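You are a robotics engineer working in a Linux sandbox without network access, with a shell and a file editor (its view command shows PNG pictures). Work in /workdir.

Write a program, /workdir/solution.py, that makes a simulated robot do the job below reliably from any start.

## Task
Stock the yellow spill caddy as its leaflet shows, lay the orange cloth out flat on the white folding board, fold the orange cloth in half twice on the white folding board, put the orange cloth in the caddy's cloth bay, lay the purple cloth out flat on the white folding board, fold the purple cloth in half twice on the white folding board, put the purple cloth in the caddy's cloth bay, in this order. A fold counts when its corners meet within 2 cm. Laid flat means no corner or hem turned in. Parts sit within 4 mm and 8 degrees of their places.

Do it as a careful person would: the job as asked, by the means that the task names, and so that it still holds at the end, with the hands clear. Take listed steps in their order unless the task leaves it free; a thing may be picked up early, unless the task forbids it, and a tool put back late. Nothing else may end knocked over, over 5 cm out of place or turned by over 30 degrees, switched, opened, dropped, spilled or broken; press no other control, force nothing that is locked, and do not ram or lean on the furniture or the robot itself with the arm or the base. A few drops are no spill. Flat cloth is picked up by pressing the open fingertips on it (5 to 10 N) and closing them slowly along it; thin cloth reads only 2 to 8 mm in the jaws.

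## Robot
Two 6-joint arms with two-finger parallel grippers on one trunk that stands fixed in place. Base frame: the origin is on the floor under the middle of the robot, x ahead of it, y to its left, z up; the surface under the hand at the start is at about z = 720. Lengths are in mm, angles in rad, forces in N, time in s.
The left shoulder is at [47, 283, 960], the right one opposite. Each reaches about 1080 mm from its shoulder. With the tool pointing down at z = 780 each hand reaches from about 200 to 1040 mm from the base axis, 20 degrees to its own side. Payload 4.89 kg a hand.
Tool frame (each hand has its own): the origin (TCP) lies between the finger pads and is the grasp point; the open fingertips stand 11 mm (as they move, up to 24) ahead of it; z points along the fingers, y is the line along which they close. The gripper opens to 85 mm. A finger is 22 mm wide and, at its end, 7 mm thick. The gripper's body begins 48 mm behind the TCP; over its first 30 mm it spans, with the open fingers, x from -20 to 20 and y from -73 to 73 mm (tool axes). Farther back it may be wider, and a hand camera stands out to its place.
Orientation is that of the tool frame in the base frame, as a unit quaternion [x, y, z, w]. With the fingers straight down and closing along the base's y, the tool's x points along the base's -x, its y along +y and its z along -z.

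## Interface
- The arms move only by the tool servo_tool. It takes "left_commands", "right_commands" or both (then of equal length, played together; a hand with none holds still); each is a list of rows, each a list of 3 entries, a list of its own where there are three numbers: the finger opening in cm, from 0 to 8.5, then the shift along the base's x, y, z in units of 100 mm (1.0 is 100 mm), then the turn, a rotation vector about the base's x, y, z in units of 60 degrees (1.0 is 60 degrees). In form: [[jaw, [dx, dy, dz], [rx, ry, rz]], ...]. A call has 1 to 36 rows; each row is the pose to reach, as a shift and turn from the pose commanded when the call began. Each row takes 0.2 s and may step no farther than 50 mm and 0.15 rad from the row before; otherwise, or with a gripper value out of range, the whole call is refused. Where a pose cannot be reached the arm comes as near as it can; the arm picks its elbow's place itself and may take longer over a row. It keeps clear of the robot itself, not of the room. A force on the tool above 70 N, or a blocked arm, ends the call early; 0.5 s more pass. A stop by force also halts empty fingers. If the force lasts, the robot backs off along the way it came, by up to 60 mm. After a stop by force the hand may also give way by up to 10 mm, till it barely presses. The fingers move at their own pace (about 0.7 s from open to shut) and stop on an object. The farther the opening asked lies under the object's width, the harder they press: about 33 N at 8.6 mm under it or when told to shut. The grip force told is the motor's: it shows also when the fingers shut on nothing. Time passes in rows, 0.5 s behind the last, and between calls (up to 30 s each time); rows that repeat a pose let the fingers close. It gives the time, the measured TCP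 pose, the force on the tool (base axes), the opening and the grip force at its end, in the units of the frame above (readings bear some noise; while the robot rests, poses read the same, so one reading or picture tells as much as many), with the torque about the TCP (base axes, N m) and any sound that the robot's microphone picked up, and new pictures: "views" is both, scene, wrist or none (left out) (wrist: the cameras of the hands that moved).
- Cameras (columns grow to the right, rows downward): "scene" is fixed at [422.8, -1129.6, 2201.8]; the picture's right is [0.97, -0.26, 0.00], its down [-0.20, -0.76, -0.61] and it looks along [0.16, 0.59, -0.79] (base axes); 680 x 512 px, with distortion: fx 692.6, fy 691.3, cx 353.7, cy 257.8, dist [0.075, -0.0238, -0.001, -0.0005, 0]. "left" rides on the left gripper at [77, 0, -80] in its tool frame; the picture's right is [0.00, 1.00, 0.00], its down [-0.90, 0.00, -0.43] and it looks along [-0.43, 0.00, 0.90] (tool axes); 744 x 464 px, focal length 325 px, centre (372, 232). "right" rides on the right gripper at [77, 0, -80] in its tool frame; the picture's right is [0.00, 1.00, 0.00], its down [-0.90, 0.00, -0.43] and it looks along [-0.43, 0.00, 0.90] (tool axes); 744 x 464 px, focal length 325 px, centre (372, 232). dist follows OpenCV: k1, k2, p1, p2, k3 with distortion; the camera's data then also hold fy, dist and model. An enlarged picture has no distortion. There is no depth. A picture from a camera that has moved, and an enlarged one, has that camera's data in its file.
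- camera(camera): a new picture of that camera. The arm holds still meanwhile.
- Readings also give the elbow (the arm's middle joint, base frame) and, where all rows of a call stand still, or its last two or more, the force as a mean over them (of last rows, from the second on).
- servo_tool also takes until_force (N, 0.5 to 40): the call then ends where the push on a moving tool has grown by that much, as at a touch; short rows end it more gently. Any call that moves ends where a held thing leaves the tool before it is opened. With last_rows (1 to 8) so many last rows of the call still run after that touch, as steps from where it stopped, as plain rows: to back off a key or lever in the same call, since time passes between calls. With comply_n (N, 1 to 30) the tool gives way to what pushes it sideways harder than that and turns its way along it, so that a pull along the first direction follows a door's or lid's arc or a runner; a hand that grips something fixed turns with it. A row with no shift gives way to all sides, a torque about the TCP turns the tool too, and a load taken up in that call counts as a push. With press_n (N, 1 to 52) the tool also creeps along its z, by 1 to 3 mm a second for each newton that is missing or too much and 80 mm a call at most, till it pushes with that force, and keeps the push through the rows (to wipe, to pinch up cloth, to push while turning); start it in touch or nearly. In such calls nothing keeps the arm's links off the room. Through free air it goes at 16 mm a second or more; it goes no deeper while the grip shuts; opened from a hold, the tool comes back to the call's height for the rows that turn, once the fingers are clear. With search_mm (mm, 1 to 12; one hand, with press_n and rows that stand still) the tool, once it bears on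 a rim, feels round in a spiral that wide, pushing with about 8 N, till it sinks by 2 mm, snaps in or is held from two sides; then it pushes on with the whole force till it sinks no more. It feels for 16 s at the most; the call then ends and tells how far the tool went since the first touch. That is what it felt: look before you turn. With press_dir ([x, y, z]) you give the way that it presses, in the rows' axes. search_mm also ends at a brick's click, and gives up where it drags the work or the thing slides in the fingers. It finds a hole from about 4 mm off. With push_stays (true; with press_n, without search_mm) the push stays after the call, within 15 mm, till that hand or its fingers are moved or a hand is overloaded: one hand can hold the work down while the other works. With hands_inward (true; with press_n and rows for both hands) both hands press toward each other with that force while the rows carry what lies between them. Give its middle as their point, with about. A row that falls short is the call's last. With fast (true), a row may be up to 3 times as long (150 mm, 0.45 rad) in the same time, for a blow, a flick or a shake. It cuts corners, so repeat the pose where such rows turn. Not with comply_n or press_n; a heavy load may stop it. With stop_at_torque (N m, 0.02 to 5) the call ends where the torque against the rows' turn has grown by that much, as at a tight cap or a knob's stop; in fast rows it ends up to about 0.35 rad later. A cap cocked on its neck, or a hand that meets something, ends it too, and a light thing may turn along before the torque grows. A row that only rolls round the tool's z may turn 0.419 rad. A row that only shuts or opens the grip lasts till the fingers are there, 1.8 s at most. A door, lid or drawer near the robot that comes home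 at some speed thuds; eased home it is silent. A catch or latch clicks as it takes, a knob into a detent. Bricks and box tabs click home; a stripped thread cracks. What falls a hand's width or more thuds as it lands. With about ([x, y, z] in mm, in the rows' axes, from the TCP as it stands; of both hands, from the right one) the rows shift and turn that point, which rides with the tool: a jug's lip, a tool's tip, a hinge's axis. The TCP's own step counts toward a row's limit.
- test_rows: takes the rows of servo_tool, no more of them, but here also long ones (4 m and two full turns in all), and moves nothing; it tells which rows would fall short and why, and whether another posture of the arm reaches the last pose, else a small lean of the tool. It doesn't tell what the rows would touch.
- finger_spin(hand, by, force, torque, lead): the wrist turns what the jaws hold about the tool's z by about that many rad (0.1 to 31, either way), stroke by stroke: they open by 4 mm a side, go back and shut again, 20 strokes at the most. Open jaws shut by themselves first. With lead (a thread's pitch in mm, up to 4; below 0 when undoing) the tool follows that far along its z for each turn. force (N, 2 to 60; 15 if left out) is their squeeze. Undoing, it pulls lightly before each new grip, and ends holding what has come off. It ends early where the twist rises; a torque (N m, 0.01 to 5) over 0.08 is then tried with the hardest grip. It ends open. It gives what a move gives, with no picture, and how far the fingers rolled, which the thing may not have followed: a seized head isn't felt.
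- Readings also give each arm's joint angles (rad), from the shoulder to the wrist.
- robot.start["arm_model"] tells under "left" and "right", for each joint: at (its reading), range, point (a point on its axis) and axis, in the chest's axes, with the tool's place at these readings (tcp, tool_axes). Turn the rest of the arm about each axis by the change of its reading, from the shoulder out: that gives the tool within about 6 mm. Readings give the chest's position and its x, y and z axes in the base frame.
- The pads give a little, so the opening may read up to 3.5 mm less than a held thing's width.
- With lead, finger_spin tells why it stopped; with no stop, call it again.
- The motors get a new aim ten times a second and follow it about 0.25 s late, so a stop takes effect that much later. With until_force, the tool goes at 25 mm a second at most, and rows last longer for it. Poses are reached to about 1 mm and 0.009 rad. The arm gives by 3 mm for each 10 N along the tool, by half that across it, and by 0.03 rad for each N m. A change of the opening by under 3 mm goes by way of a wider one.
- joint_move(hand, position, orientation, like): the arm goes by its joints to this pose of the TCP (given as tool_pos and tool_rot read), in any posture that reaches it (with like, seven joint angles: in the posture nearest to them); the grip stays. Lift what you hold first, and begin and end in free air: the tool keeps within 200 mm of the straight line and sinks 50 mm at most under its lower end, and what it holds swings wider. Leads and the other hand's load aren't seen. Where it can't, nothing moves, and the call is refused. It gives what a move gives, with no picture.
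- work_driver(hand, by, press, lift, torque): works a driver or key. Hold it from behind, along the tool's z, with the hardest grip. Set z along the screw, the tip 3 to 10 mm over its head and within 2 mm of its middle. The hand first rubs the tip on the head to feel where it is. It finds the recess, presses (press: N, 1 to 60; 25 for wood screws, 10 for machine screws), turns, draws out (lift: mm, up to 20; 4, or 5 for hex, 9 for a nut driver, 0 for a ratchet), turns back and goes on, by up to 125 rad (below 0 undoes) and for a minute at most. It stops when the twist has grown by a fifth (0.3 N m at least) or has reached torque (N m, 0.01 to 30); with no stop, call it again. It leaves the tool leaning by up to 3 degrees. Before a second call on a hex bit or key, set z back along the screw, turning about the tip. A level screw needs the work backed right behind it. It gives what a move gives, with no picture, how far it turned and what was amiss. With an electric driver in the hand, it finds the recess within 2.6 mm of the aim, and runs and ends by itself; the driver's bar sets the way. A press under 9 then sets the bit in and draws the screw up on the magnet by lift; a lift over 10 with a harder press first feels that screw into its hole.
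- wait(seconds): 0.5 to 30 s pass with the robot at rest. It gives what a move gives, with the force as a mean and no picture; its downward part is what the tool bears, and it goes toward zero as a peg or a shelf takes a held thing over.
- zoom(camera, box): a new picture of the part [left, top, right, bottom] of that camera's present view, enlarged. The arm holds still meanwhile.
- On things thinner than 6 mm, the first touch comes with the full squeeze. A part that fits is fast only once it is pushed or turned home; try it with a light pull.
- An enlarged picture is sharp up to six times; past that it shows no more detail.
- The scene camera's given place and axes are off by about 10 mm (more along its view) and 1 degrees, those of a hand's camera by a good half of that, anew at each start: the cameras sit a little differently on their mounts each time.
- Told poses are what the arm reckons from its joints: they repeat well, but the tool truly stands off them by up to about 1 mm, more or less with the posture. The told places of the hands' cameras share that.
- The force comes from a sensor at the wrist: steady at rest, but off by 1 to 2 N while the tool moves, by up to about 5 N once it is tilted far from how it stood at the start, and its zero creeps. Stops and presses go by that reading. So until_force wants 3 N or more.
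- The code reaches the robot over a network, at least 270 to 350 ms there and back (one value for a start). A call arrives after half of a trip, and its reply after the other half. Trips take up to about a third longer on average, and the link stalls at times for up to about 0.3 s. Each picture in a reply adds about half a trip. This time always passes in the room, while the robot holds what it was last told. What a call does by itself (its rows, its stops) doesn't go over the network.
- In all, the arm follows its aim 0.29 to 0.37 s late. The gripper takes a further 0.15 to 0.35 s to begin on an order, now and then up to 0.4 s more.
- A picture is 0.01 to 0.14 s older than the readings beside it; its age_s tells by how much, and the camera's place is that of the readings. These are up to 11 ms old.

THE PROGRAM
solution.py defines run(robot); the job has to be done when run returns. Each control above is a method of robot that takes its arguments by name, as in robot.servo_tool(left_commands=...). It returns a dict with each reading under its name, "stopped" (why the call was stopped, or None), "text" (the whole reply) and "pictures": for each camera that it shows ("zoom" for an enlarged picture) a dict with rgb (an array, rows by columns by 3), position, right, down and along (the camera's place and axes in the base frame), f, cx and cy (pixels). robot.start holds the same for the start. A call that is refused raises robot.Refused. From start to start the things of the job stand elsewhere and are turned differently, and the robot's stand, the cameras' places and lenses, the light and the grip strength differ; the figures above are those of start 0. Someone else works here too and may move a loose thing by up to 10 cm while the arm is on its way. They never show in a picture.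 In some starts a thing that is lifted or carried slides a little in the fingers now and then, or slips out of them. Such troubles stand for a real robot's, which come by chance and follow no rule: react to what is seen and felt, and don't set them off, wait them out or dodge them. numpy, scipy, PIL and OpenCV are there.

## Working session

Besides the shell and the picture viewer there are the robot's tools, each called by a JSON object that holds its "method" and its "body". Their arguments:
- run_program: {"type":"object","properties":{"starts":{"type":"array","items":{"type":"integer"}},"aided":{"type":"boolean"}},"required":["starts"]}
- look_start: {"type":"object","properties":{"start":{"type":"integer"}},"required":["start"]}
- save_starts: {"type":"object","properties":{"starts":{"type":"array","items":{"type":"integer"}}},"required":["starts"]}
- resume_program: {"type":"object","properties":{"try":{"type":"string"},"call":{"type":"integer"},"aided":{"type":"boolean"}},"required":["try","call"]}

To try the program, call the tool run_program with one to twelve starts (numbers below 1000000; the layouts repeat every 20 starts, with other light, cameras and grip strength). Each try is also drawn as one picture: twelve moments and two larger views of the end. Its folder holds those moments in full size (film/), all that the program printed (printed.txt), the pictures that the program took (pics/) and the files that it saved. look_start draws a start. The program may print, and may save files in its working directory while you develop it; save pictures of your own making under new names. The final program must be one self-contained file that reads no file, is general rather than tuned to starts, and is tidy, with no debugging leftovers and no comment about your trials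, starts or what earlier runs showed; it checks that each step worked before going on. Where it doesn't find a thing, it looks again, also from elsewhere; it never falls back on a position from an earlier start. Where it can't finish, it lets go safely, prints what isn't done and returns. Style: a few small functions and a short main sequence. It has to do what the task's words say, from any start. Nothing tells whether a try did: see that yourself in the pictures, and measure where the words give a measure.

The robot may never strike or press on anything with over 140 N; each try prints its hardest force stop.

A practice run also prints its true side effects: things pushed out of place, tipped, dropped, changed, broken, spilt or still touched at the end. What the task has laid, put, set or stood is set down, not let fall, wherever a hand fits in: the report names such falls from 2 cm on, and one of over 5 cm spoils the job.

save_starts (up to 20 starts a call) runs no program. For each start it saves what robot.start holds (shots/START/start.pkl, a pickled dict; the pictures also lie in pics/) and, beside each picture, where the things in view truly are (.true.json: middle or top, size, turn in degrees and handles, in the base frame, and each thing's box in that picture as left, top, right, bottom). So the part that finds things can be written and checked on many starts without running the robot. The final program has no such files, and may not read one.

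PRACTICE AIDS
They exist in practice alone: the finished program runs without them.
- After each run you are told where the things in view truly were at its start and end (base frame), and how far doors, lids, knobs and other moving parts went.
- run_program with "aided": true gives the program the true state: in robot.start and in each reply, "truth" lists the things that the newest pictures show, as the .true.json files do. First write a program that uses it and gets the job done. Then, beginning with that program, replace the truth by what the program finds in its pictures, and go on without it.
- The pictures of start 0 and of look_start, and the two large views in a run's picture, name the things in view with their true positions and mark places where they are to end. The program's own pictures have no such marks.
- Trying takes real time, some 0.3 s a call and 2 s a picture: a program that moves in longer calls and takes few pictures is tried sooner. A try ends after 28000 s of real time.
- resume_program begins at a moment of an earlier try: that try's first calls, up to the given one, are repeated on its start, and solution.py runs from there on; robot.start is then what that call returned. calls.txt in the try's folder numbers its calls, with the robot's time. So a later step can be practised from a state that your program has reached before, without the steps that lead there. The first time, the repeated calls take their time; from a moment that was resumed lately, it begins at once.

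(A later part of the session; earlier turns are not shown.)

```bash
cd /workdir && cat src/e_sight.py src/f_cloth.py
```

```text
# ---------------------------------------------------------------- seeing the cloths

CLOTH_SIZE = 280.0
ABOVE_FINGERS = np.array([-0.154, 0.0, 0.988])
# A colour belongs to the cloth if all rows of its tests weigh it above zero.
Cloth = namedtuple('Cloth', 'name tests')
CLOTHS = [Cloth('orange cloth', [(1, -1.6, 0), (1, 0, -1.6), (-0.1, 1, -0.8)]),
          Cloth('purple cloth', [(0, -1.3, 1), (1, -1, 0), (-0.9, 0, 1)])]
# A point of the outline: the bearing into the cloth, the angle between its edges, and how much of its tip is missing.
Corner = namedtuple('Corner', 'xy inward angle blunt')


def cloth_outline(view, cloth, centre, half, z=BOARD_Z + 2, least=2500):
    """The outline of the cloth's largest patch, in steps of 1 mm and anticlockwise; None if none shows."""
    plan = Plan(view, centre, half, z, min(1.0, half / 160))
    rgb = cv2.GaussianBlur(plan.rgb, (0, 0), 1)
    mask = (rgb @ np.float32(cloth.tests).T).min(axis=2) > 0.004
    mask = cv2.morphologyEx(mask.astype(np.uint8), cv2.MORPH_CLOSE, disc(2))
    found = outlines(cv2.morphologyEx(mask, cv2.MORPH_OPEN, disc(1)))
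    if not found or cv2.contourArea(found[0]) * plan.scale ** 2 < least:
        return None
    ring = gaussian_filter1d(plan.xy(found[0][::-1]), 1.2, axis=0, mode='wrap')
    way = np.r_[0, np.cumsum(np.linalg.norm(np.diff(ring, axis=0), axis=1))]
    return np.array([np.interp(np.arange(0, way[-1]), way, column) for column in ring.T]).T


def area(outline):
    return cv2.contourArea(np.float32(outline))


def middle_of(outline):
    m = cv2.moments(np.float32(outline)[:, None])
    return np.array([m['m10'], m['m01']]) / m['m00']


def corners_of(outline, reach=26):
    """The outline's pointed places, anticlockwise."""
    ahead, behind = np.roll(outline, -reach, axis=0) - outline, np.roll(outline, reach, axis=0) - outline
    angles = (heading(behind.T) - heading(ahead.T)) % 360
    corners = []
    for i in np.flatnonzero((angles < 135) & (angles == minimum_filter1d(angles, 2 * reach, mode='wrap'))):
        edges = [outline[(i + way * np.arange(5, reach + 5)) % len(outline)] for way in (1, -1)]
        a, b = (unit(edge[-8:].mean(axis=0) - edge[:8].mean(axis=0)) for edge in edges)
        along = np.linalg.lstsq(np.c_[a, -b], edges[1].mean(axis=0) - edges[0].mean(axis=0), rcond=None)[0][0]
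        tip = edges[0].mean(axis=0) + along * a
        blunt = np.linalg.norm(outline - tip, axis=1).min()
        corners.append(Corner(tip if blunt < 6 else outline[i], heading(a + b), (heading(b) - heading(a)) % 360, blunt))
    return corners


def enlarged(arms, hand, view, outline):
    """An enlarged picture of the part of the view that holds this outline."""
    pixels = view.pixel(np.insert(outline, 2, BOARD_Z, axis=1))
    return arms.look(hand, np.clip([*pixels.min(axis=0) - 12, *pixels.max(axis=0) + 12], 0, [744, 464] * 2))


def find_cloth(arms, cloth, near):
    """A view of the cloth from above and its outline, looking at this place first and then all over the table."""
    for spot in (near, [800, 320], [800, -400], [800, 0]):
        for last in (False, False, True):
            hand = 'left' if spot[1] > -140 else 'right'
            make_way(arms, hand)
            view = look_at(arms, hand, at(spot, BOARD_Z), 540, 0, -5, ABOVE_FINGERS)
            outline = cloth_outline(view, cloth, [820, spot[1]], 400)
            if outline is None:
                break
            whole = view.shows(view.pixel(np.insert(outline, 2, BOARD_Z, axis=1))[:, None] + [[0, -4], [0, 4]]).all()
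            if last or whole and abs(middle_of(outline)[1] - spot[1]) < 120:
                closer = enlarged(arms, hand, view, outline)
                sharp = cloth_outline(closer, cloth, middle_of(outline), np.ptp(outline, axis=0).max())
                return (view, outline) if sharp is None else (closer, sharp)
            spot = middle_of(outline)
    raise Failed(f'the {cloth.name} was not found')


def corner_near(view, cloth, corner, within, z=BOARD_Z + 2):
    """The outermost corner near this one that a view from close by shows; this one itself if only cloth shows there."""
    outline = cloth_outline(view, cloth, corner.xy, within + 45, z, 400)
    if outline is None or np.linalg.norm(outline - corner.xy, axis=1).min() > within:
        raise Failed(f'the {cloth.name} is not where it should be')
    near = [c for c in corners_of(outline, 22) if np.linalg.norm(c.xy - corner.xy) < within and abs(wrap(c.inward - corner.inward)) < 50]
    print('   close look', corner.xy, [(c.xy, round(c.inward), round(c.angle), round(c.blunt, 1)) for c in near])
    return min(near, key=lambda c: c.xy @ toward(corner.inward), default=corner)


def doubt(view, outline, corner):
    """Under 1 for one of the cloth's own corners lying free; more if it is wide, blunt or crossed by a fold."""
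    plan = Plan(view, corner.xy + 30 * toward(corner.inward), 40, BOARD_Z + 2)
    shade = cv2.GaussianBlur(np.log(plan.rgb.max(axis=2) + 0.03), (0, 0), 1.2)
    inside = cv2.fillPoly(np.zeros(shade.shape, np.uint8), [np.int32(plan.px(outline))], 1)
    depth = np.linalg.norm(plan.xy(np.indices(shade.shape).T) - corner.xy, axis=2)
    slope = np.abs(np.dstack(np.gradient(shade)[::-1]) @ toward(corner.inward))
    crease = np.sort(slope * cv2.erode(inside, disc(5)) * ramp(depth, 58, 22), axis=None)[-40]
    return (max(corner.angle - 90, 0) / 15 + max(70 - corner.angle, 0) / 40
            + corner.blunt / 3.5 * ramp(corner.angle, 45, 80) + crease / 0.022)


def four_corners(outline):
    """The corners of a four-sided outline, anticlockwise from the near right one; None for another shape."""
    corners = corners_of(outline)
    if len(corners) < 4:
        return None
    corners = max(combinations(corners, 4), key=lambda four: area([c.xy for c in four]))
    first = np.argmin([c.xy @ toward(45) for c in corners])
    return corners[first:] + corners[:first]


def sides_of(corners):
    points = np.array([c.xy for c in corners])
    return np.linalg.norm(np.roll(points, -1, axis=0) - points, axis=1)


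def bulge(outline, corners):
    """How far the outline strays from the straight lines between its corners."""
    polygon = np.float32([c.xy for c in corners])
    return max(abs(cv2.pointPolygonTest(polygon, tuple(p), True)) for p in outline[::4])


# ---------------------------------------------------------------- pinching and sliding cloth

BITE = 21.0
CORNER_JAW = 38.0
GATHER = 11.0
TAUT_SPAN = 220.0


def tip_pose(xy, z, rot, jaw):
    """The goal that puts the middle of the fingertips over xy and their lowest edge at z."""
    slant = np.abs(rot.as_matrix()[2])
    return at(xy, z + 9 * slant[0] + (jaw / 2 + 5) * slant[1]) - rot.apply(tip_length(jaw) * UP), rot, jaw


def upright_enough(hand, xy, yaw, best=0):
    """The rotation at this yaw, leaning as nearly by best as may be, with which the hand reaches the place; or None."""
    rots = (ori(yaw, lean) for lean in sorted(range(-27, 34, 3), key=lambda lean: abs(lean - best)))
    return next((rot for rot in rots if all(in_reach(hand, *tip_pose(xy, z, rot, 0)[:2]) for z in (TABLE_Z, 800))), None)


def rub(arms, drifts, jaw, force):
    """Presses the fingertips on the cloth, and slowly brings the jaws to this opening while the hands drift."""
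    arms.go({h: (None, None, None) for h in drifts}, hold=2, press_n=force)
    show(arms, '   press')
    shares = np.minimum(np.arange(1, 11) / 7, 1)
    arms.play({h: [(arms.pos[h] + at(share * np.asarray(drift), 0) + arms.rot[h].apply([0.15 * (row % 2), 0, 0]),
                    arms.rot[h], arms.jaw[h] + share * (jaw - arms.jaw[h])) for row, share in enumerate(shares)]
               for h, drift in drifts.items()}, press_n=force)
    show(arms, '   rubbed')


def squeeze(arms, hands):
    """Shuts once more those jaws that have stopped short of their full force."""
    slack = [h for h in hands if arms.read(h, 'finger_force') < 18]
    if slack:
        arms.play({h: [(arms.pos[h], arms.rot[h], opening) for opening in (arms.width(h) + 3.2, 0)] for h in slack})


def pinch(arms, spots, jaw, z, force):
    """Pinches up the cloth; spots gives each hand its place, rotation and drift."""
    arms.go({h: [tip_pose(xy, z + rise, rot, jaw) for rise in (40, 3)] for h, (xy, rot, _) in spots.items()}, step=30)
    rub(arms, {h: spot[2] for h, spot in spots.items()}, 0, force)
    arms.go({h: (arms.pos[h] + 5 * UP, None, 0) for h in spots}, hold=2)
    squeeze(arms, spots)
    show(arms, '   pinched')


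def rise(arms, hands):
    arms.go({h: (at(arms.pos[h], max(arms.pos[h][2], 810)), None, None) for h in hands}, step=25)


class Hold:
    """The hands that pinch a cloth, moved as one; facing is the bearing from them into the cloth."""

    def __init__(self, arms, hands, facing):
        tips = {h: arms.pos[h] + arms.rot[h].apply(tip_length(0) * UP) for h in hands}
        self.arms, self.facing, self.tilt = arms, facing, 0
        self.xy = np.mean(list(tips.values()), axis=0)[:2]
        self.height = min(tip[2] for tip in tips.values()) - BOARD_Z
        self.offset = {h: spin(-facing).apply(tips[h] - at(self.xy, 0))[:2] for h in hands}
        self.rot = {h: spin(-facing) * arms.rot[h] for h in hands}
        self.check()

    def check(self):
        if min(self.arms.width(h) for h in self.rot) < 0.4:
            raise Failed('the cloth is not in the fingers')

    def pose(self, hand, x, y, facing, height, tilt):
        rot = Rot.from_euler('yz', [-tilt, facing], degrees=True) * self.rot[hand]
        return tip_pose([x, y] + spin(facing).apply(at(self.offset[hand], 0))[:2], BOARD_Z + height, rot, 0)

    def go(self, *stations, **options):
        """Moves through stations of (place, facing, height over the board, tilt of the tips toward the cloth)."""
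        states = [np.r_[self.xy, self.facing, self.height, self.tilt]]
        for xy, facing, height, tilt in stations:
            turn = wrap(facing - states[-1][2])
            states += list(np.linspace(states[-1], [*xy, states[-1][2] + turn, height, tilt], 2 + int(abs(turn) / 20))[1:])
        self.xy, (self.facing, self.height, self.tilt) = states[-1][:2], states[-1][2:]
        touched = self.arms.go({h: [self.pose(h, *state) for state in states[1:]] for h in self.rot}, **options)
        show(self.arms, '   moved')
        if DEBUG.get('views'): [self.arms.look(h) for h in self.rot]
        self.check()
        return touched

    def widen(self, span):
        """Moves the hands apart to this span, or till the cloth is taut between them."""
        self.offset = {h: span / 2 * unit(offset) for h, offset in self.offset.items()}
        if self.go((self.xy, self.facing, self.height, self.tilt), step=1.5, until_force=3):
            reached = Hold(self.arms, HANDS, self.facing).offset
            self.offset = {h: offset - 2 * unit(offset) for h, offset in reached.items()}


def bite_at(corner):
    return corner.xy + 1.4 * BITE * toward(corner.inward)


def pinch_corners(arms, cloth, corners, lean=0):
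    """Pinches up a corner with each of these hands, the ridge along its diagonal, after a look from close by."""
    rots = {h: upright_enough(h, bite_at(c), c.inward, lean) for h, c in corners.items()}
    if any(rot is None for rot in rots.values()):
        raise Failed(f'a corner of the {cloth.name} is out of reach')
    arms.go({h: (at(arms.pos[h], max(arms.pos[h][2], SAFE_Z)), None, None) for h in corners})
    arms.go({h: [tip_pose(c.xy + ahead * toward(c.inward), z, rots[h], CORNER_JAW) for ahead, z in ((-lean, SAFE_Z), (25 - lean, 795))]
             for h, c in corners.items()}, hold=1)
    corners = {h: c._replace(xy=corner_near(arms.look(h), cloth, c, 20).xy) for h, c in corners.items()}
    middle = np.mean([c.xy for c in corners.values()], axis=0)
    drifts = {h: GATHER * unit(middle - c.xy) if len(corners) == 2 else 3 * toward(c.inward) for h, c in corners.items()}
    pinch(arms, {h: (bite_at(c), rots[h], drifts[h]) for h, c in corners.items()}, CORNER_JAW, BOARD_Z + 2, 8)


def set_down(hold, xy):
    """Lands the held corners and lets go of them."""
    hold.go((xy, hold.facing, 5, min(hold.tilt, 0)), step=18)
    hold.arms.go({h: (None, None, 30) for h in hold.rot}, hold=3)


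def stroke_out(arms, hands):
    """Flattens the ridges of two corners just let go, by drawing them outward under the opening fingertips."""
    inward = {h: unit(arms.rot[h].apply([-1, 0, 0]) * [1, 1, 0]) for h in hands}
    arms.go({h: (arms.pos[h] + 14 * inward[h] + 2 * UP, None, None) for h in hands})
    rub(arms, {h: -16 * inward[h] for h in hands}, 54, 3)
    rise(arms, hands)


def slide(arms, presses, thickness, *way):
    """Slides the cloth under the pressing fingertips along a way of (x, y, facing), from which presses gives each hand its (ahead, left, yaw, lean)."""
    def poses(x, y, facing, z):
        return {h: tip_pose([x, y] + ahead * toward(facing) + left * toward(facing + 90), z, ori(facing + yaw, lean), 72)
                for h, (ahead, left, yaw, lean) in presses.items()}

    if len(presses) == 1:
        make_way(arms, *presses)
    press, level = {'press_n': 3, 'press_dir': [0, 0, -1]}, BOARD_Z + thickness
    arms.go({h: [poses(*way[0], z)[h] for z in (SAFE_Z - 20, BOARD_Z + 40, level)] for h in presses})
    arms.go({h: (None, None, None) for h in presses}, hold=4, **press)
    show(arms, '   press')
    for start, end in zip(way, way[1:]):
        sunk = {h: (arms.pos[h] - poses(*start, level)[h][0]) * UP for h in presses}
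        states = np.linspace(start, end, 2 + int(np.linalg.norm(np.subtract(end, start) * [1, 1, 2]) / 13))
        path = [poses(*state, level) for state in [*states[1:], end]]
        arms.play({h: [(pose[h][0] + sunk[h], *pose[h][1:]) for pose in path] for h in presses}, **press)
        show(arms, '   slid')
    rise(arms, presses)


# ---------------------------------------------------------------- laying a cloth flat

# Two corners that seem to end one hem, named by the hands that take them once that hem is the far one.
Pair = namedtuple('Pair', 'left right')


def on_board(outline, board):
    return np.abs(outline - board).max() < BOARD_SIZE / 2


def lies_flat(outline):
    """Whether the cloth shows its full size, four whole corners and straight hems."""
    corners = four_corners(outline)
    if corners is None:
        return False
    print('   flat?', round(area(outline) / CLOTH_SIZE ** 2, 3), sides_of(corners), round(bulge(outline, corners), 1),
          [(round(c.angle), round(c.blunt, 1)) for c in corners])
    return (area(outline) > 0.895 * CLOTH_SIZE ** 2 and sides_of(corners).min() > CLOTH_SIZE - 22 and bulge(outline, corners) < 20
            and all(c.angle < 70 or c.angle < 110 and c.blunt < 6.5 for c in corners))


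def can_pinch(hand, corner):
    return (corner.xy[1] * SIDE[hand] > -215 and bite_at(corner)[0] > TABLE_EDGE + 12
            and upright_enough(hand, bite_at(corner), corner.inward) is not None)


def hem_of(pair):
    return pair.left.xy - pair.right.xy


def within_grasp(pair):
    return abs(wrap(heading(hem_of(pair)) - 90)) < 40 and all(map(can_pinch, HANDS, pair))


def best_pair(outline, rated, at_hand):
    """The likeliest pair of these (doubt, corner), or None; one that is within grasp already is preferred by at_hand."""
    hull = cv2.convexHull(np.float32(outline))[:, 0]
    way = np.cumsum(np.linalg.norm(hull - np.roll(hull, 1, axis=0), axis=1))
    options = []
    for (left_doubt, left), (right_doubt, right) in permutations(rated, 2):
        pair = Pair(left, right)
        arc = np.subtract(*(way[np.linalg.norm(hull - c.xy, axis=1).argmin()] for c in pair)) % way[-1]
        span, hem = np.linalg.norm(hem_of(pair)), heading(hem_of(pair))
        skew = max(abs(wrap(left.inward - hem - 135)), abs(wrap(right.inward - hem - 45)))
        if 130 < span < CLOTH_SIZE + 12 and arc < min(CLOTH_SIZE + 25, 0.37 * way[-1]) and skew < 60:
            misfit = skew / 40 + abs(arc - span) / 30 + abs(CLOTH_SIZE - 8 - span) / 70
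            options.append((left_doubt + right_doubt + misfit - at_hand * within_grasp(pair), pair))
    print('   pairs', [(round(c, 1), p.left.xy.round(), p.right.xy.round()) for c, p in sorted(options, key=lambda o: o[0])[:3]])
    return min(options, key=lambda option: option[0], default=(None, None))[1]


def turn_heap(arms, outline, turn, board):
    """Slides the cloth onto the board, keeping to the near side of the table, and turns it there."""
    (x, y), goal = middle_of(outline), board - [25, 0]
    print('   TURN', round(turn))
    bend = (goal[0], y, 0) if x > goal[0] else (x, goal[1], 0)
    slide(arms, {'left' if y > -140 else 'right': (0, 0, -turn / 2, 0)}, 8, (x, y, 0), bend, (*goal, 0), (*goal, turn))


def fetch(arms, cloth, corner, other, board):
    """With the left hand, draws a corner away from the other end of its hem and toward the board."""
    print('   FETCH')
    make_way(arms, 'left')
    pinch_corners(arms, cloth, {'left': corner})
    hold = Hold(arms, ['left'], corner.inward)
    way = heading(other.xy - board + [110, 0] if np.linalg.norm(other.xy - board) > 250 else other.xy - corner.xy)
    goal = other.xy - (CLOTH_SIZE - 35) * toward(way)
    hold.go((hold.xy, hold.facing, 25, 0), (goal, way + wrap(corner.inward - way) / 2, 25, 0), step=20)
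    set_down(hold, goal)
    rise(arms, ['left'])


def spread(arms, cloth, pair, board):
    """Holds the cloth taut by its far corners, lets it hang past the table's edge and draws it over that onto the board."""
    pinch_corners(arms, cloth, pair._asdict())
    hold = Hold(arms, HANDS, heading(hem_of(pair)) + 90)
    print('   SPREAD far')
    hold.rot = {h: ori(45 * SIDE[h]) for h in HANDS}
    hold.go((hold.xy + 10 * toward(hold.facing), hold.facing, 70, 0), ((hold.xy + board) / 2 - [70, 0], 180, 220, 0),
            (board - [100, 0], 180, 320, 0))
    hold.widen(TAUT_SPAN)
    hold.go(*((board + [x, 0], 180, z, 0) for x, z in ((-250, 290), (-250, 120), (-170, 70), (90, 20))), step=28)
    set_down(hold, board + [112, 0])
    stroke_out(arms, HANDS)


def trail(hold, board):
    """Lays a cloth that one hand holds across the board, and lets go."""
    tilt = -22 if 'left' in hold.rot else -10
    hold.go((hold.xy, hold.facing, max(250, hold.height), 0), ((hold.xy + board + [-60, 170]) / 2, wrap(hold.facing) / 2 + 50, 330, 0),
            (board + [-60, 170], 100, 370, 0), (board + [-20, -60], 100, 70, tilt), step=30)
    set_down(hold, board + [0, -150])
    rise(hold.arms, list(hold.rot))


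def drag(arms, cloth, hand, corner, board):
    """Hangs the cloth by a corner, so that its folds fall out, and trails it over the board."""
    print('   DRAG', hand, corner)
    make_way(arms, hand)
    pinch_corners(arms, cloth, {hand: corner})
    trail(Hold(arms, [hand], corner.inward), board)


def open_out(arms, cloth, view, outline, board, history):
    """Makes one move toward laying the cloth flat; history lists the moves so far, each with the area that showed before it."""
    rng = np.random.default_rng(int(arms.reply['time']))
    rated = [(doubt(view, outline, corner) + rng.uniform(0, 0.4), corner) for corner in corners_of(outline)]
    print('   rated', round(area(outline) / CLOTH_SIZE ** 2, 2), [(round(d, 1), c.xy.round()) for d, c in rated])
    moves = [move for move, _ in history]
    since_drag = history[max([0] + [i + 1 for i, move in enumerate(moves) if move is drag]):]
    stuck = area(outline) < 0.75 * CLOTH_SIZE ** 2 and sum(before > 0.92 * area(outline) and move is not turn_heap for move, before in since_drag) > 1
    pair = None if stuck else best_pair(outline, [r for r in rated if r[0] < 6], 0.5 + 2 * moves[-2:].count(turn_heap))
    loose = [(doubted + 2 * (np.linalg.norm(corner.xy - board + [0, 170]) < 40) - SIDE[hand] * corner.xy[1] / 1000, hand, corner)
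             for (doubted, corner), hand in product(rated, HANDS) if can_pinch(hand, corner)]
    ends = sorted(pair or (), key=lambda corner: (not can_pinch('left', corner), corner.xy[1]))
    if DEBUG.get('variant') and not history:
        move, details = turn_heap, (outline, 0)
    elif pair is None and loose:
        move, details = drag, (cloth, *min(loose, key=lambda option: option[0])[1:])
    elif pair is None:
        move, details = turn_heap, (outline, 60)
    elif np.linalg.norm(hem_of(pair)) < 190 and can_pinch('left', ends[0]):
        move, details = fetch, (cloth, *ends)
    elif within_grasp(pair):
        move, details = spread, (cloth, pair)
    else:
        move, details = turn_heap, (outline, wrap(90 - heading(hem_of(pair))))
    history.append((move, area(outline)))
    move(arms, *details, board)


def let_go(arms, board):
    """Ends a failed move: a cloth that still hangs from a hand is laid on the board, and the hands are parked."""
    holding = [h for h in HANDS if arms.jaw[h] == 0 and arms.width(h) > 0.4 and (arms.pos[h][2] > 810 or arms.pos[h][0] < 600)][:1]
    free = [h for h in HANDS if h not in holding]
    arms.go({h: (None, None, max(30, arms.jaw[h])) for h in free}, hold=2)
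    park(arms, *free)
    for h in holding:
        trail(Hold(arms, [h], heading(arms.rot[h].apply([-1, 0, 0]))), board)
        park(arms, h)
```

```bash
cd /workdir && cat src/g_fold.py src/dev.py tmp/full.py tmp/t4.txt tmp/t2.txt
```

```text
# ---------------------------------------------------------------- folding

OVERHANG = 14.5
BITE_DEPTH = 14.0
# A stage of the folding, its length counted from the edge that is bitten; the presses are those of slide, about its middle.
Stage = namedtuple('Stage', 'length width thickness presses')
FLAT = Stage(278, 278, 2, {'left': (-39, 95, -90, 0), 'right': (-39, -95, 90, 0)})
STRIP = Stage(278, 140, 4, {'left': (81, 0, -180, 15), 'right': (-79, 0, 0, 15)})
SQUARE = Stage(140, 140, 7, {'right': (0, 0, 0, 0)})


def rectangle(outline, stage):
    """The corners, anticlockwise from the right end of the edge to be bitten, if the outline fits the stage; else None."""
    corners = four_corners(outline)
    if corners is None:
        return None
    crosswise = int(stage is STRIP and sides_of(corners)[0] < sides_of(corners)[1])
    corners = corners[crosswise:] + corners[:crosswise]
    short = [stage.length, stage.width] * 2 - sides_of(corners)
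    droop = 14 * (outline[:, 0].min() < TABLE_EDGE)
    print('   rectangle?', sides_of(corners), round(bulge(outline, corners), 1), round(area(outline) / stage.length / stage.width, 3))
    fits = short.min() > -16 and short.max() < 20 + droop and bulge(outline, corners) < 20
    return np.array([c.xy for c in corners]) if fits else None


def slide_to(arms, corners, stage, goal):
    """Slides the cloth till the middle of the edge to be bitten is at the goal and faces the robot."""
    facing = wrap(heading(corners[3] - corners[0]) - 90)
    middle = corners[[0, 3]].mean(axis=0) + stage.length / 2 * toward(facing)
    slide(arms, stage.presses, stage.thickness, (*middle, facing), (*(goal + [stage.length / 2, 0]), 0))


def bring_to_edge(arms, cloth, corners, stage, board):
    """Slides the cloth till the edge to be bitten hangs just over the table's edge; gives its corners there."""
    goal, lengths = np.array([TABLE_EDGE - OVERHANG, board[1]]), stage.length
    for _ in range(5):
        sides = corners[[1, 2]] - corners[[0, 3]]
        if corners[:, 0].min() > TABLE_EDGE:
            lengths = np.linalg.norm(sides, axis=1)[:, None]
        corners[[0, 3]] = corners[[1, 2]] - lengths * unit(sides.sum(axis=0))
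        print('   front', corners[[0, 3]].ravel())
        if np.abs(corners[[0, 3], 0] - goal[0]).max() < 3 and abs(corners[[0, 3], 1].mean() - goal[1]) < 30:
            return corners
        slide_to(arms, corners, stage, goal)
        corners = rectangle(find_cloth(arms, cloth, goal + [stage.length / 2, 0])[1], stage)
        verdict('edge')
        if corners is None:
            raise Failed(f'the {cloth.name} has lost its shape')
    raise Failed(f"the {cloth.name} could not be slid to the table's edge")


def bite_pose(xy, z, pitch, side, splay, jaw=0, facing=0):
    """The goal that puts the lower pad's tip there, the fingers pointing along facing and down by pitch, the camera on this side."""
    rot = Rot.from_euler('yz', [pitch - 90, facing], degrees=True) * ori(-90 * side, splay)
    return at(xy, z) + rot.apply([0, side * jaw / 2, -tip_length(jaw) - splay / 6]), rot, jaw


def holds(arms, hands):
    return min(arms.width(h) for h in hands) > 0.8


def bite(arms, places, splay):
    """Scoops up the overhanging edge and shuts on it, each hand at its (y, camera side)."""
    def follow(*way, **options):
        arms.go({h: [bite_pose([TABLE_EDGE - out, y], TABLE_Z + z, pitch, side, splay, jaw) for out, z, pitch, jaw in way]
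                 for h, (y, side) in places.items()}, **options)

    follow((20, 120, 70, 50), (55, 20, 32, 50), (35, -30, 22, 50), (2.5, -30, 22, 50), hold=1)
    follow((2.5, -8, 22, 50), (3.5, -2, 22, 50), *((2.5, 4, 22, jaw) for jaw in (50, 42, 34, 26, 18, 10, 0)), step=6, hold=2)
    squeeze(arms, places)
    show(arms, '   bitten'); [peek(arms, 'bitten', h) for h in places]
    if not holds(arms, places):
        follow((2.5, -2, 22, 20), (45, -5, 25, 20), (45, 120, 70, 20), step=20)
        raise Failed('the edge of the cloth was missed')


def unbite(arms, places, splay, z, facing):
    """Opens over the cloth and strokes the flaps flat toward facing; places gives each hand its (place, camera side, yaw)."""
    arms.go({h: (None, None, 24) for h in places}, hold=3)
    arms.go({h: [tip_pose(xy + ahead * toward(facing), z + up, ori(yaw - 90 * side, splay), 24) for ahead, up in ((8, 1), (36, 1), (40, 70))]
             for h, (xy, side, yaw) in places.items()}, step=14)


def fold(arms, cloth, corners, stage):
    """Bites the overhanging edge beside its corners and lays it on the opposite one; lays it back if a hand loses it."""
    inset = {'left': corners[3] - [0, 19], 'right': corners[0] + [0, 19]}
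    lying = {'left': corners[2], 'right': corners[1]}
    span, top, splay = inset['left'][1] - inset['right'][1], BOARD_Z + stage.thickness, 14 * (stage is STRIP)

    def landing(hand):
        return np.array([lying[hand][0] - BITE_DEPTH - 3, (lying['left'][1] + lying['right'][1] + SIDE[hand] * span) / 2])

    def swing(*way, **options):
        arms.go({h: [bite_pose(landing(h) - [back, 0], top + z, pitch, SIDE[h], splay) for back, z, pitch in way] for h in HANDS}, **options)

    bite(arms, {h: (inset[h][1], SIDE[h]) for h in HANDS}, splay)
    arc = ((232, 25, 35), (195, 76, 55), (110, 142, 82), (55, 100, 94), (26, 62, 100))
    swing(*arc, step=22, hold=1)
    show(arms, '   swung')
    if holds(arms, HANDS):
        lying = {h: corner_near(arms.look(h), cloth, Corner(lying[h], -135 * SIDE[h], 90, 0), 30, top).xy for h in HANDS}
        swing((3, 31, 102), (0, 10, 102), step=14, hold=1)
        show(arms, '   landed')
        peek(arms, 'landed')
    if not holds(arms, HANDS):
        swing(*arc[::-1], (250, 8, 30), step=22)
        arms.go({h: [(None, None, 20), (arms.pos[h] + [-30, 0, 15], None, None)] for h in HANDS}, step=10)
        raise Failed(f'the {cloth.name} slipped from the fingers')
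    unbite(arms, {h: (landing(h), SIDE[h], 0) for h in HANDS}, splay, top + stage.thickness + 2, 0)
    print('   FOLDED')


# ---------------------------------------------------------------- stowing

def in_bay(outline, caddy):
    offset = outline - caddy.place(0, BAY_ROW)
    return (np.abs(np.c_[offset @ toward(caddy.yaw), offset @ toward(caddy.yaw - 90)]) < BAY_HALF + 6).all()


def put_in_bay(arms, cloth, corners, caddy, end):
    """Bites the folded cloth at its fold, and trails it over the wall into the near (-1) or far (1) end of the bay."""
    def carry(*way, **options):
        arms.go({'right': [bite_pose(caddy.place(end * out, BAY_ROW), z, pitch, 1, 0, 0, caddy.yaw) for out, z, pitch in way]}, **options)

    y = corners[:, 1].mean()
    make_way(arms, 'right')
    bite(arms, {'right': (y, 1)}, 0)
    print('   CARRY')
    arms.go({'right': [bite_pose([TABLE_EDGE + x, y], z + DEBUG.get('over', 0) * (x > 80), pitch, 1, 0) for x, z, pitch in ((4, 750, 35), (45, 820, 55), (85, 878, 65))]}, step=25)
    peek(arms, 'hang', 'right')
    if DEBUG.get('over'): carry((175, 878 + DEBUG['over'], 65 if end < 0 else 45), step=30)
    carry((175, 878, 65 if end < 0 else 45), step=30, hold=2)
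    peek(arms, 'over', 'right')
    if not holds(arms, ['right']):
        raise Failed(f'the {cloth.name} slipped from the fingers')
    pitch = 90 - 12 * end
    carry((130, 845, (pitch + 45) / 2 if end > 0 else 90), step=15)
    peek(arms, 'wall', 'right')
    carry((60, 780, pitch), step=15)
    peek(arms, 'down', 'right')
    carry((26, BAY_Z + 14, pitch), step=15, hold=1)
    show(arms, '   in bay'); peek(arms, 'in', 'right')
    arms.go({'right': (None, None, 24)}, hold=3)
    arms.go({'right': (arms.pos['right'] + at(-12 * end * toward(caddy.yaw), 12), None, None)}, step=8)
    rise(arms, ['right'])


def stow_cloth(arms, cloth, board, end):
    """Looks at the cloth again and again, each time making the next move that it is ready for."""
    near, history, stage, caddy = [800, 320], [], None, None
    for _ in range(50):
        if arms.reply['time'] > DEBUG.get('cap', 1e9): raise Failed('time cap')
        try:
            view, outline = find_cloth(arms, cloth, near)
            near = board
            verdict('seen %d' % (stage.thickness if stage else 0))
            if stage in (STRIP, SQUARE) and (corners := rectangle(outline, SQUARE)) is not None:
                stage, caddy = SQUARE, locate_caddy(arms) if caddy is None else caddy
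                if in_bay(outline, caddy):
                    return
                corners = bring_to_edge(arms, cloth, corners, SQUARE, board)
                caddy = locate_caddy(arms)
                put_in_bay(arms, cloth, corners, caddy, end)
                near = caddy.place(80 * end, BAY_ROW)
            elif stage in (FLAT, STRIP) and (corners := rectangle(outline, STRIP)) is not None:
                stage = STRIP
                fold(arms, cloth, bring_to_edge(arms, cloth, corners, STRIP, board), STRIP)
            elif lies_flat(outline) and (corners := rectangle(outline, FLAT)) is not None:
                if on_board(outline, board):
                    stage = FLAT
                    fold(arms, cloth, bring_to_edge(arms, cloth, corners, FLAT, board), FLAT)
                else:
                    print('   CENTRE')
                    slide_to(arms, corners, FLAT, board - [FLAT.length / 2, 0])
            else:
                stage = None
                open_out(arms, cloth, view, outline, board, history)
        except Failed as trouble:
            print('TROUBLE', cloth.name, trouble, arms.reply['time'])
            let_go(arms, board)
    raise Failed(f'the {cloth.name} is not folded in the bay')
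import re


def show(A, tag=''):
    r = A.reply
    print(tag, 't=%.1f' % r['time'], *['%s %s F%s w%.1f g%.0f;' % (h[0], np.int32(np.round(r[h+'_tool_pos'])), np.int32(np.round(r[h+'_force'])), r[h+'_grip_width'], r[h+'_finger_force']) for h in HANDS if r[h+'_grip_width'] < 84], r['stopped'] or '')

np.set_printoptions(precision=1, suppress=True, linewidth=200)
_print = print
def print(*a, **k):
    with open('log.txt', 'a') as f:
        f.write(re.sub(r'(\.\d\d)\d+', r'\1', ' '.join(map(str, a)).replace('np.float64', '').replace('array', '')) + '\n')
    if a and str(a[0]).startswith(('Not done', 'DONE')): _print(*a, **k)

_look = Arms.look
def _peek(self, hand, box=None):
    r = self.robot.camera(camera=hand) if box is None else self.robot.zoom(camera=hand, box=[int(b) for b in box])
    for t in r.get('truth', []):
        if t['name'] == DEBUG.get('cloth'):
            c = np.array(t['own_corners']); DEBUG['true'] = t
            d = np.linalg.norm(c[:, None] - c[None], axis=2)[np.triu_indices(4, 1)]
            if DEBUG.get('lastc') == c.tolist(): continue
            DEBUG['lastc'] = c.tolist()
            print('      true', c.astype(int).tolist(), 'open', t['lies_open'], 'top', t['top_z'], 'd', d.round().astype(int))
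    return View(r['pictures'][hand if box is None else 'zoom'], self.mount[hand], self.gain[hand])
Arms.look = _peek

def verdict(tag):
    t = DEBUG.get('true')
    if t:
        c = np.array(t['own_corners']); d = np.linalg.norm(c[:, None] - c[None], axis=2)[np.triu_indices(4, 1)]
        print('==', tag, t['name'][:6], 'open', t['lies_open'], 'top', t['top_z'], np.sort(d).round().astype(int))

def peek(arms, tag, hand='left'):
    if DEBUG.get('cloth'):
        print('   peek', tag); arms.look(hand)

def run(robot):
    arms = Arms(robot); DEBUG.update(cap=1000, variant=int(abs(arms.pos['left'][0]) * 10) % 2)
    try:
        park(arms, *HANDS)
        board = np.mean([calibrate(arms, hand) for hand in HANDS], axis=0)
        print('VARIANT', DEBUG['variant']); print('CAL', board, arms.mount, arms.gain)
        caddy = stock_caddy(arms)
        print('CADDY', caddy, arms.reply['time'])
        for cloth, end in zip(CLOTHS, (1, -1)):
            DEBUG['cloth'] = cloth.name; DEBUG.pop('true', None)
            stow_cloth(arms, cloth, board, end)
            print('DONE', cloth.name, arms.reply['time'])
    except (Failed, robot.Refused) as trouble:
        print('Not done:', trouble)
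    park(arms, *HANDS)
    DEBUG.update(over=85, cap=170)
    try:
        stow_cloth(arms, cloth, board, 1)
    except (Failed, robot.Refused) as e:
        print('FAILED', e)
    find_cloth(arms, cloth, board)
    try:
        DEBUG['over'] = 85
        put_in_bay(arms, cloth, board, Caddy(np.array([798., -406]), -12.), 1)
        find_cloth(arms, cloth, [850, -380])
    except (Failed, robot.Refused) as e:
        print('FAILED', e, arms.reply['text'])
```

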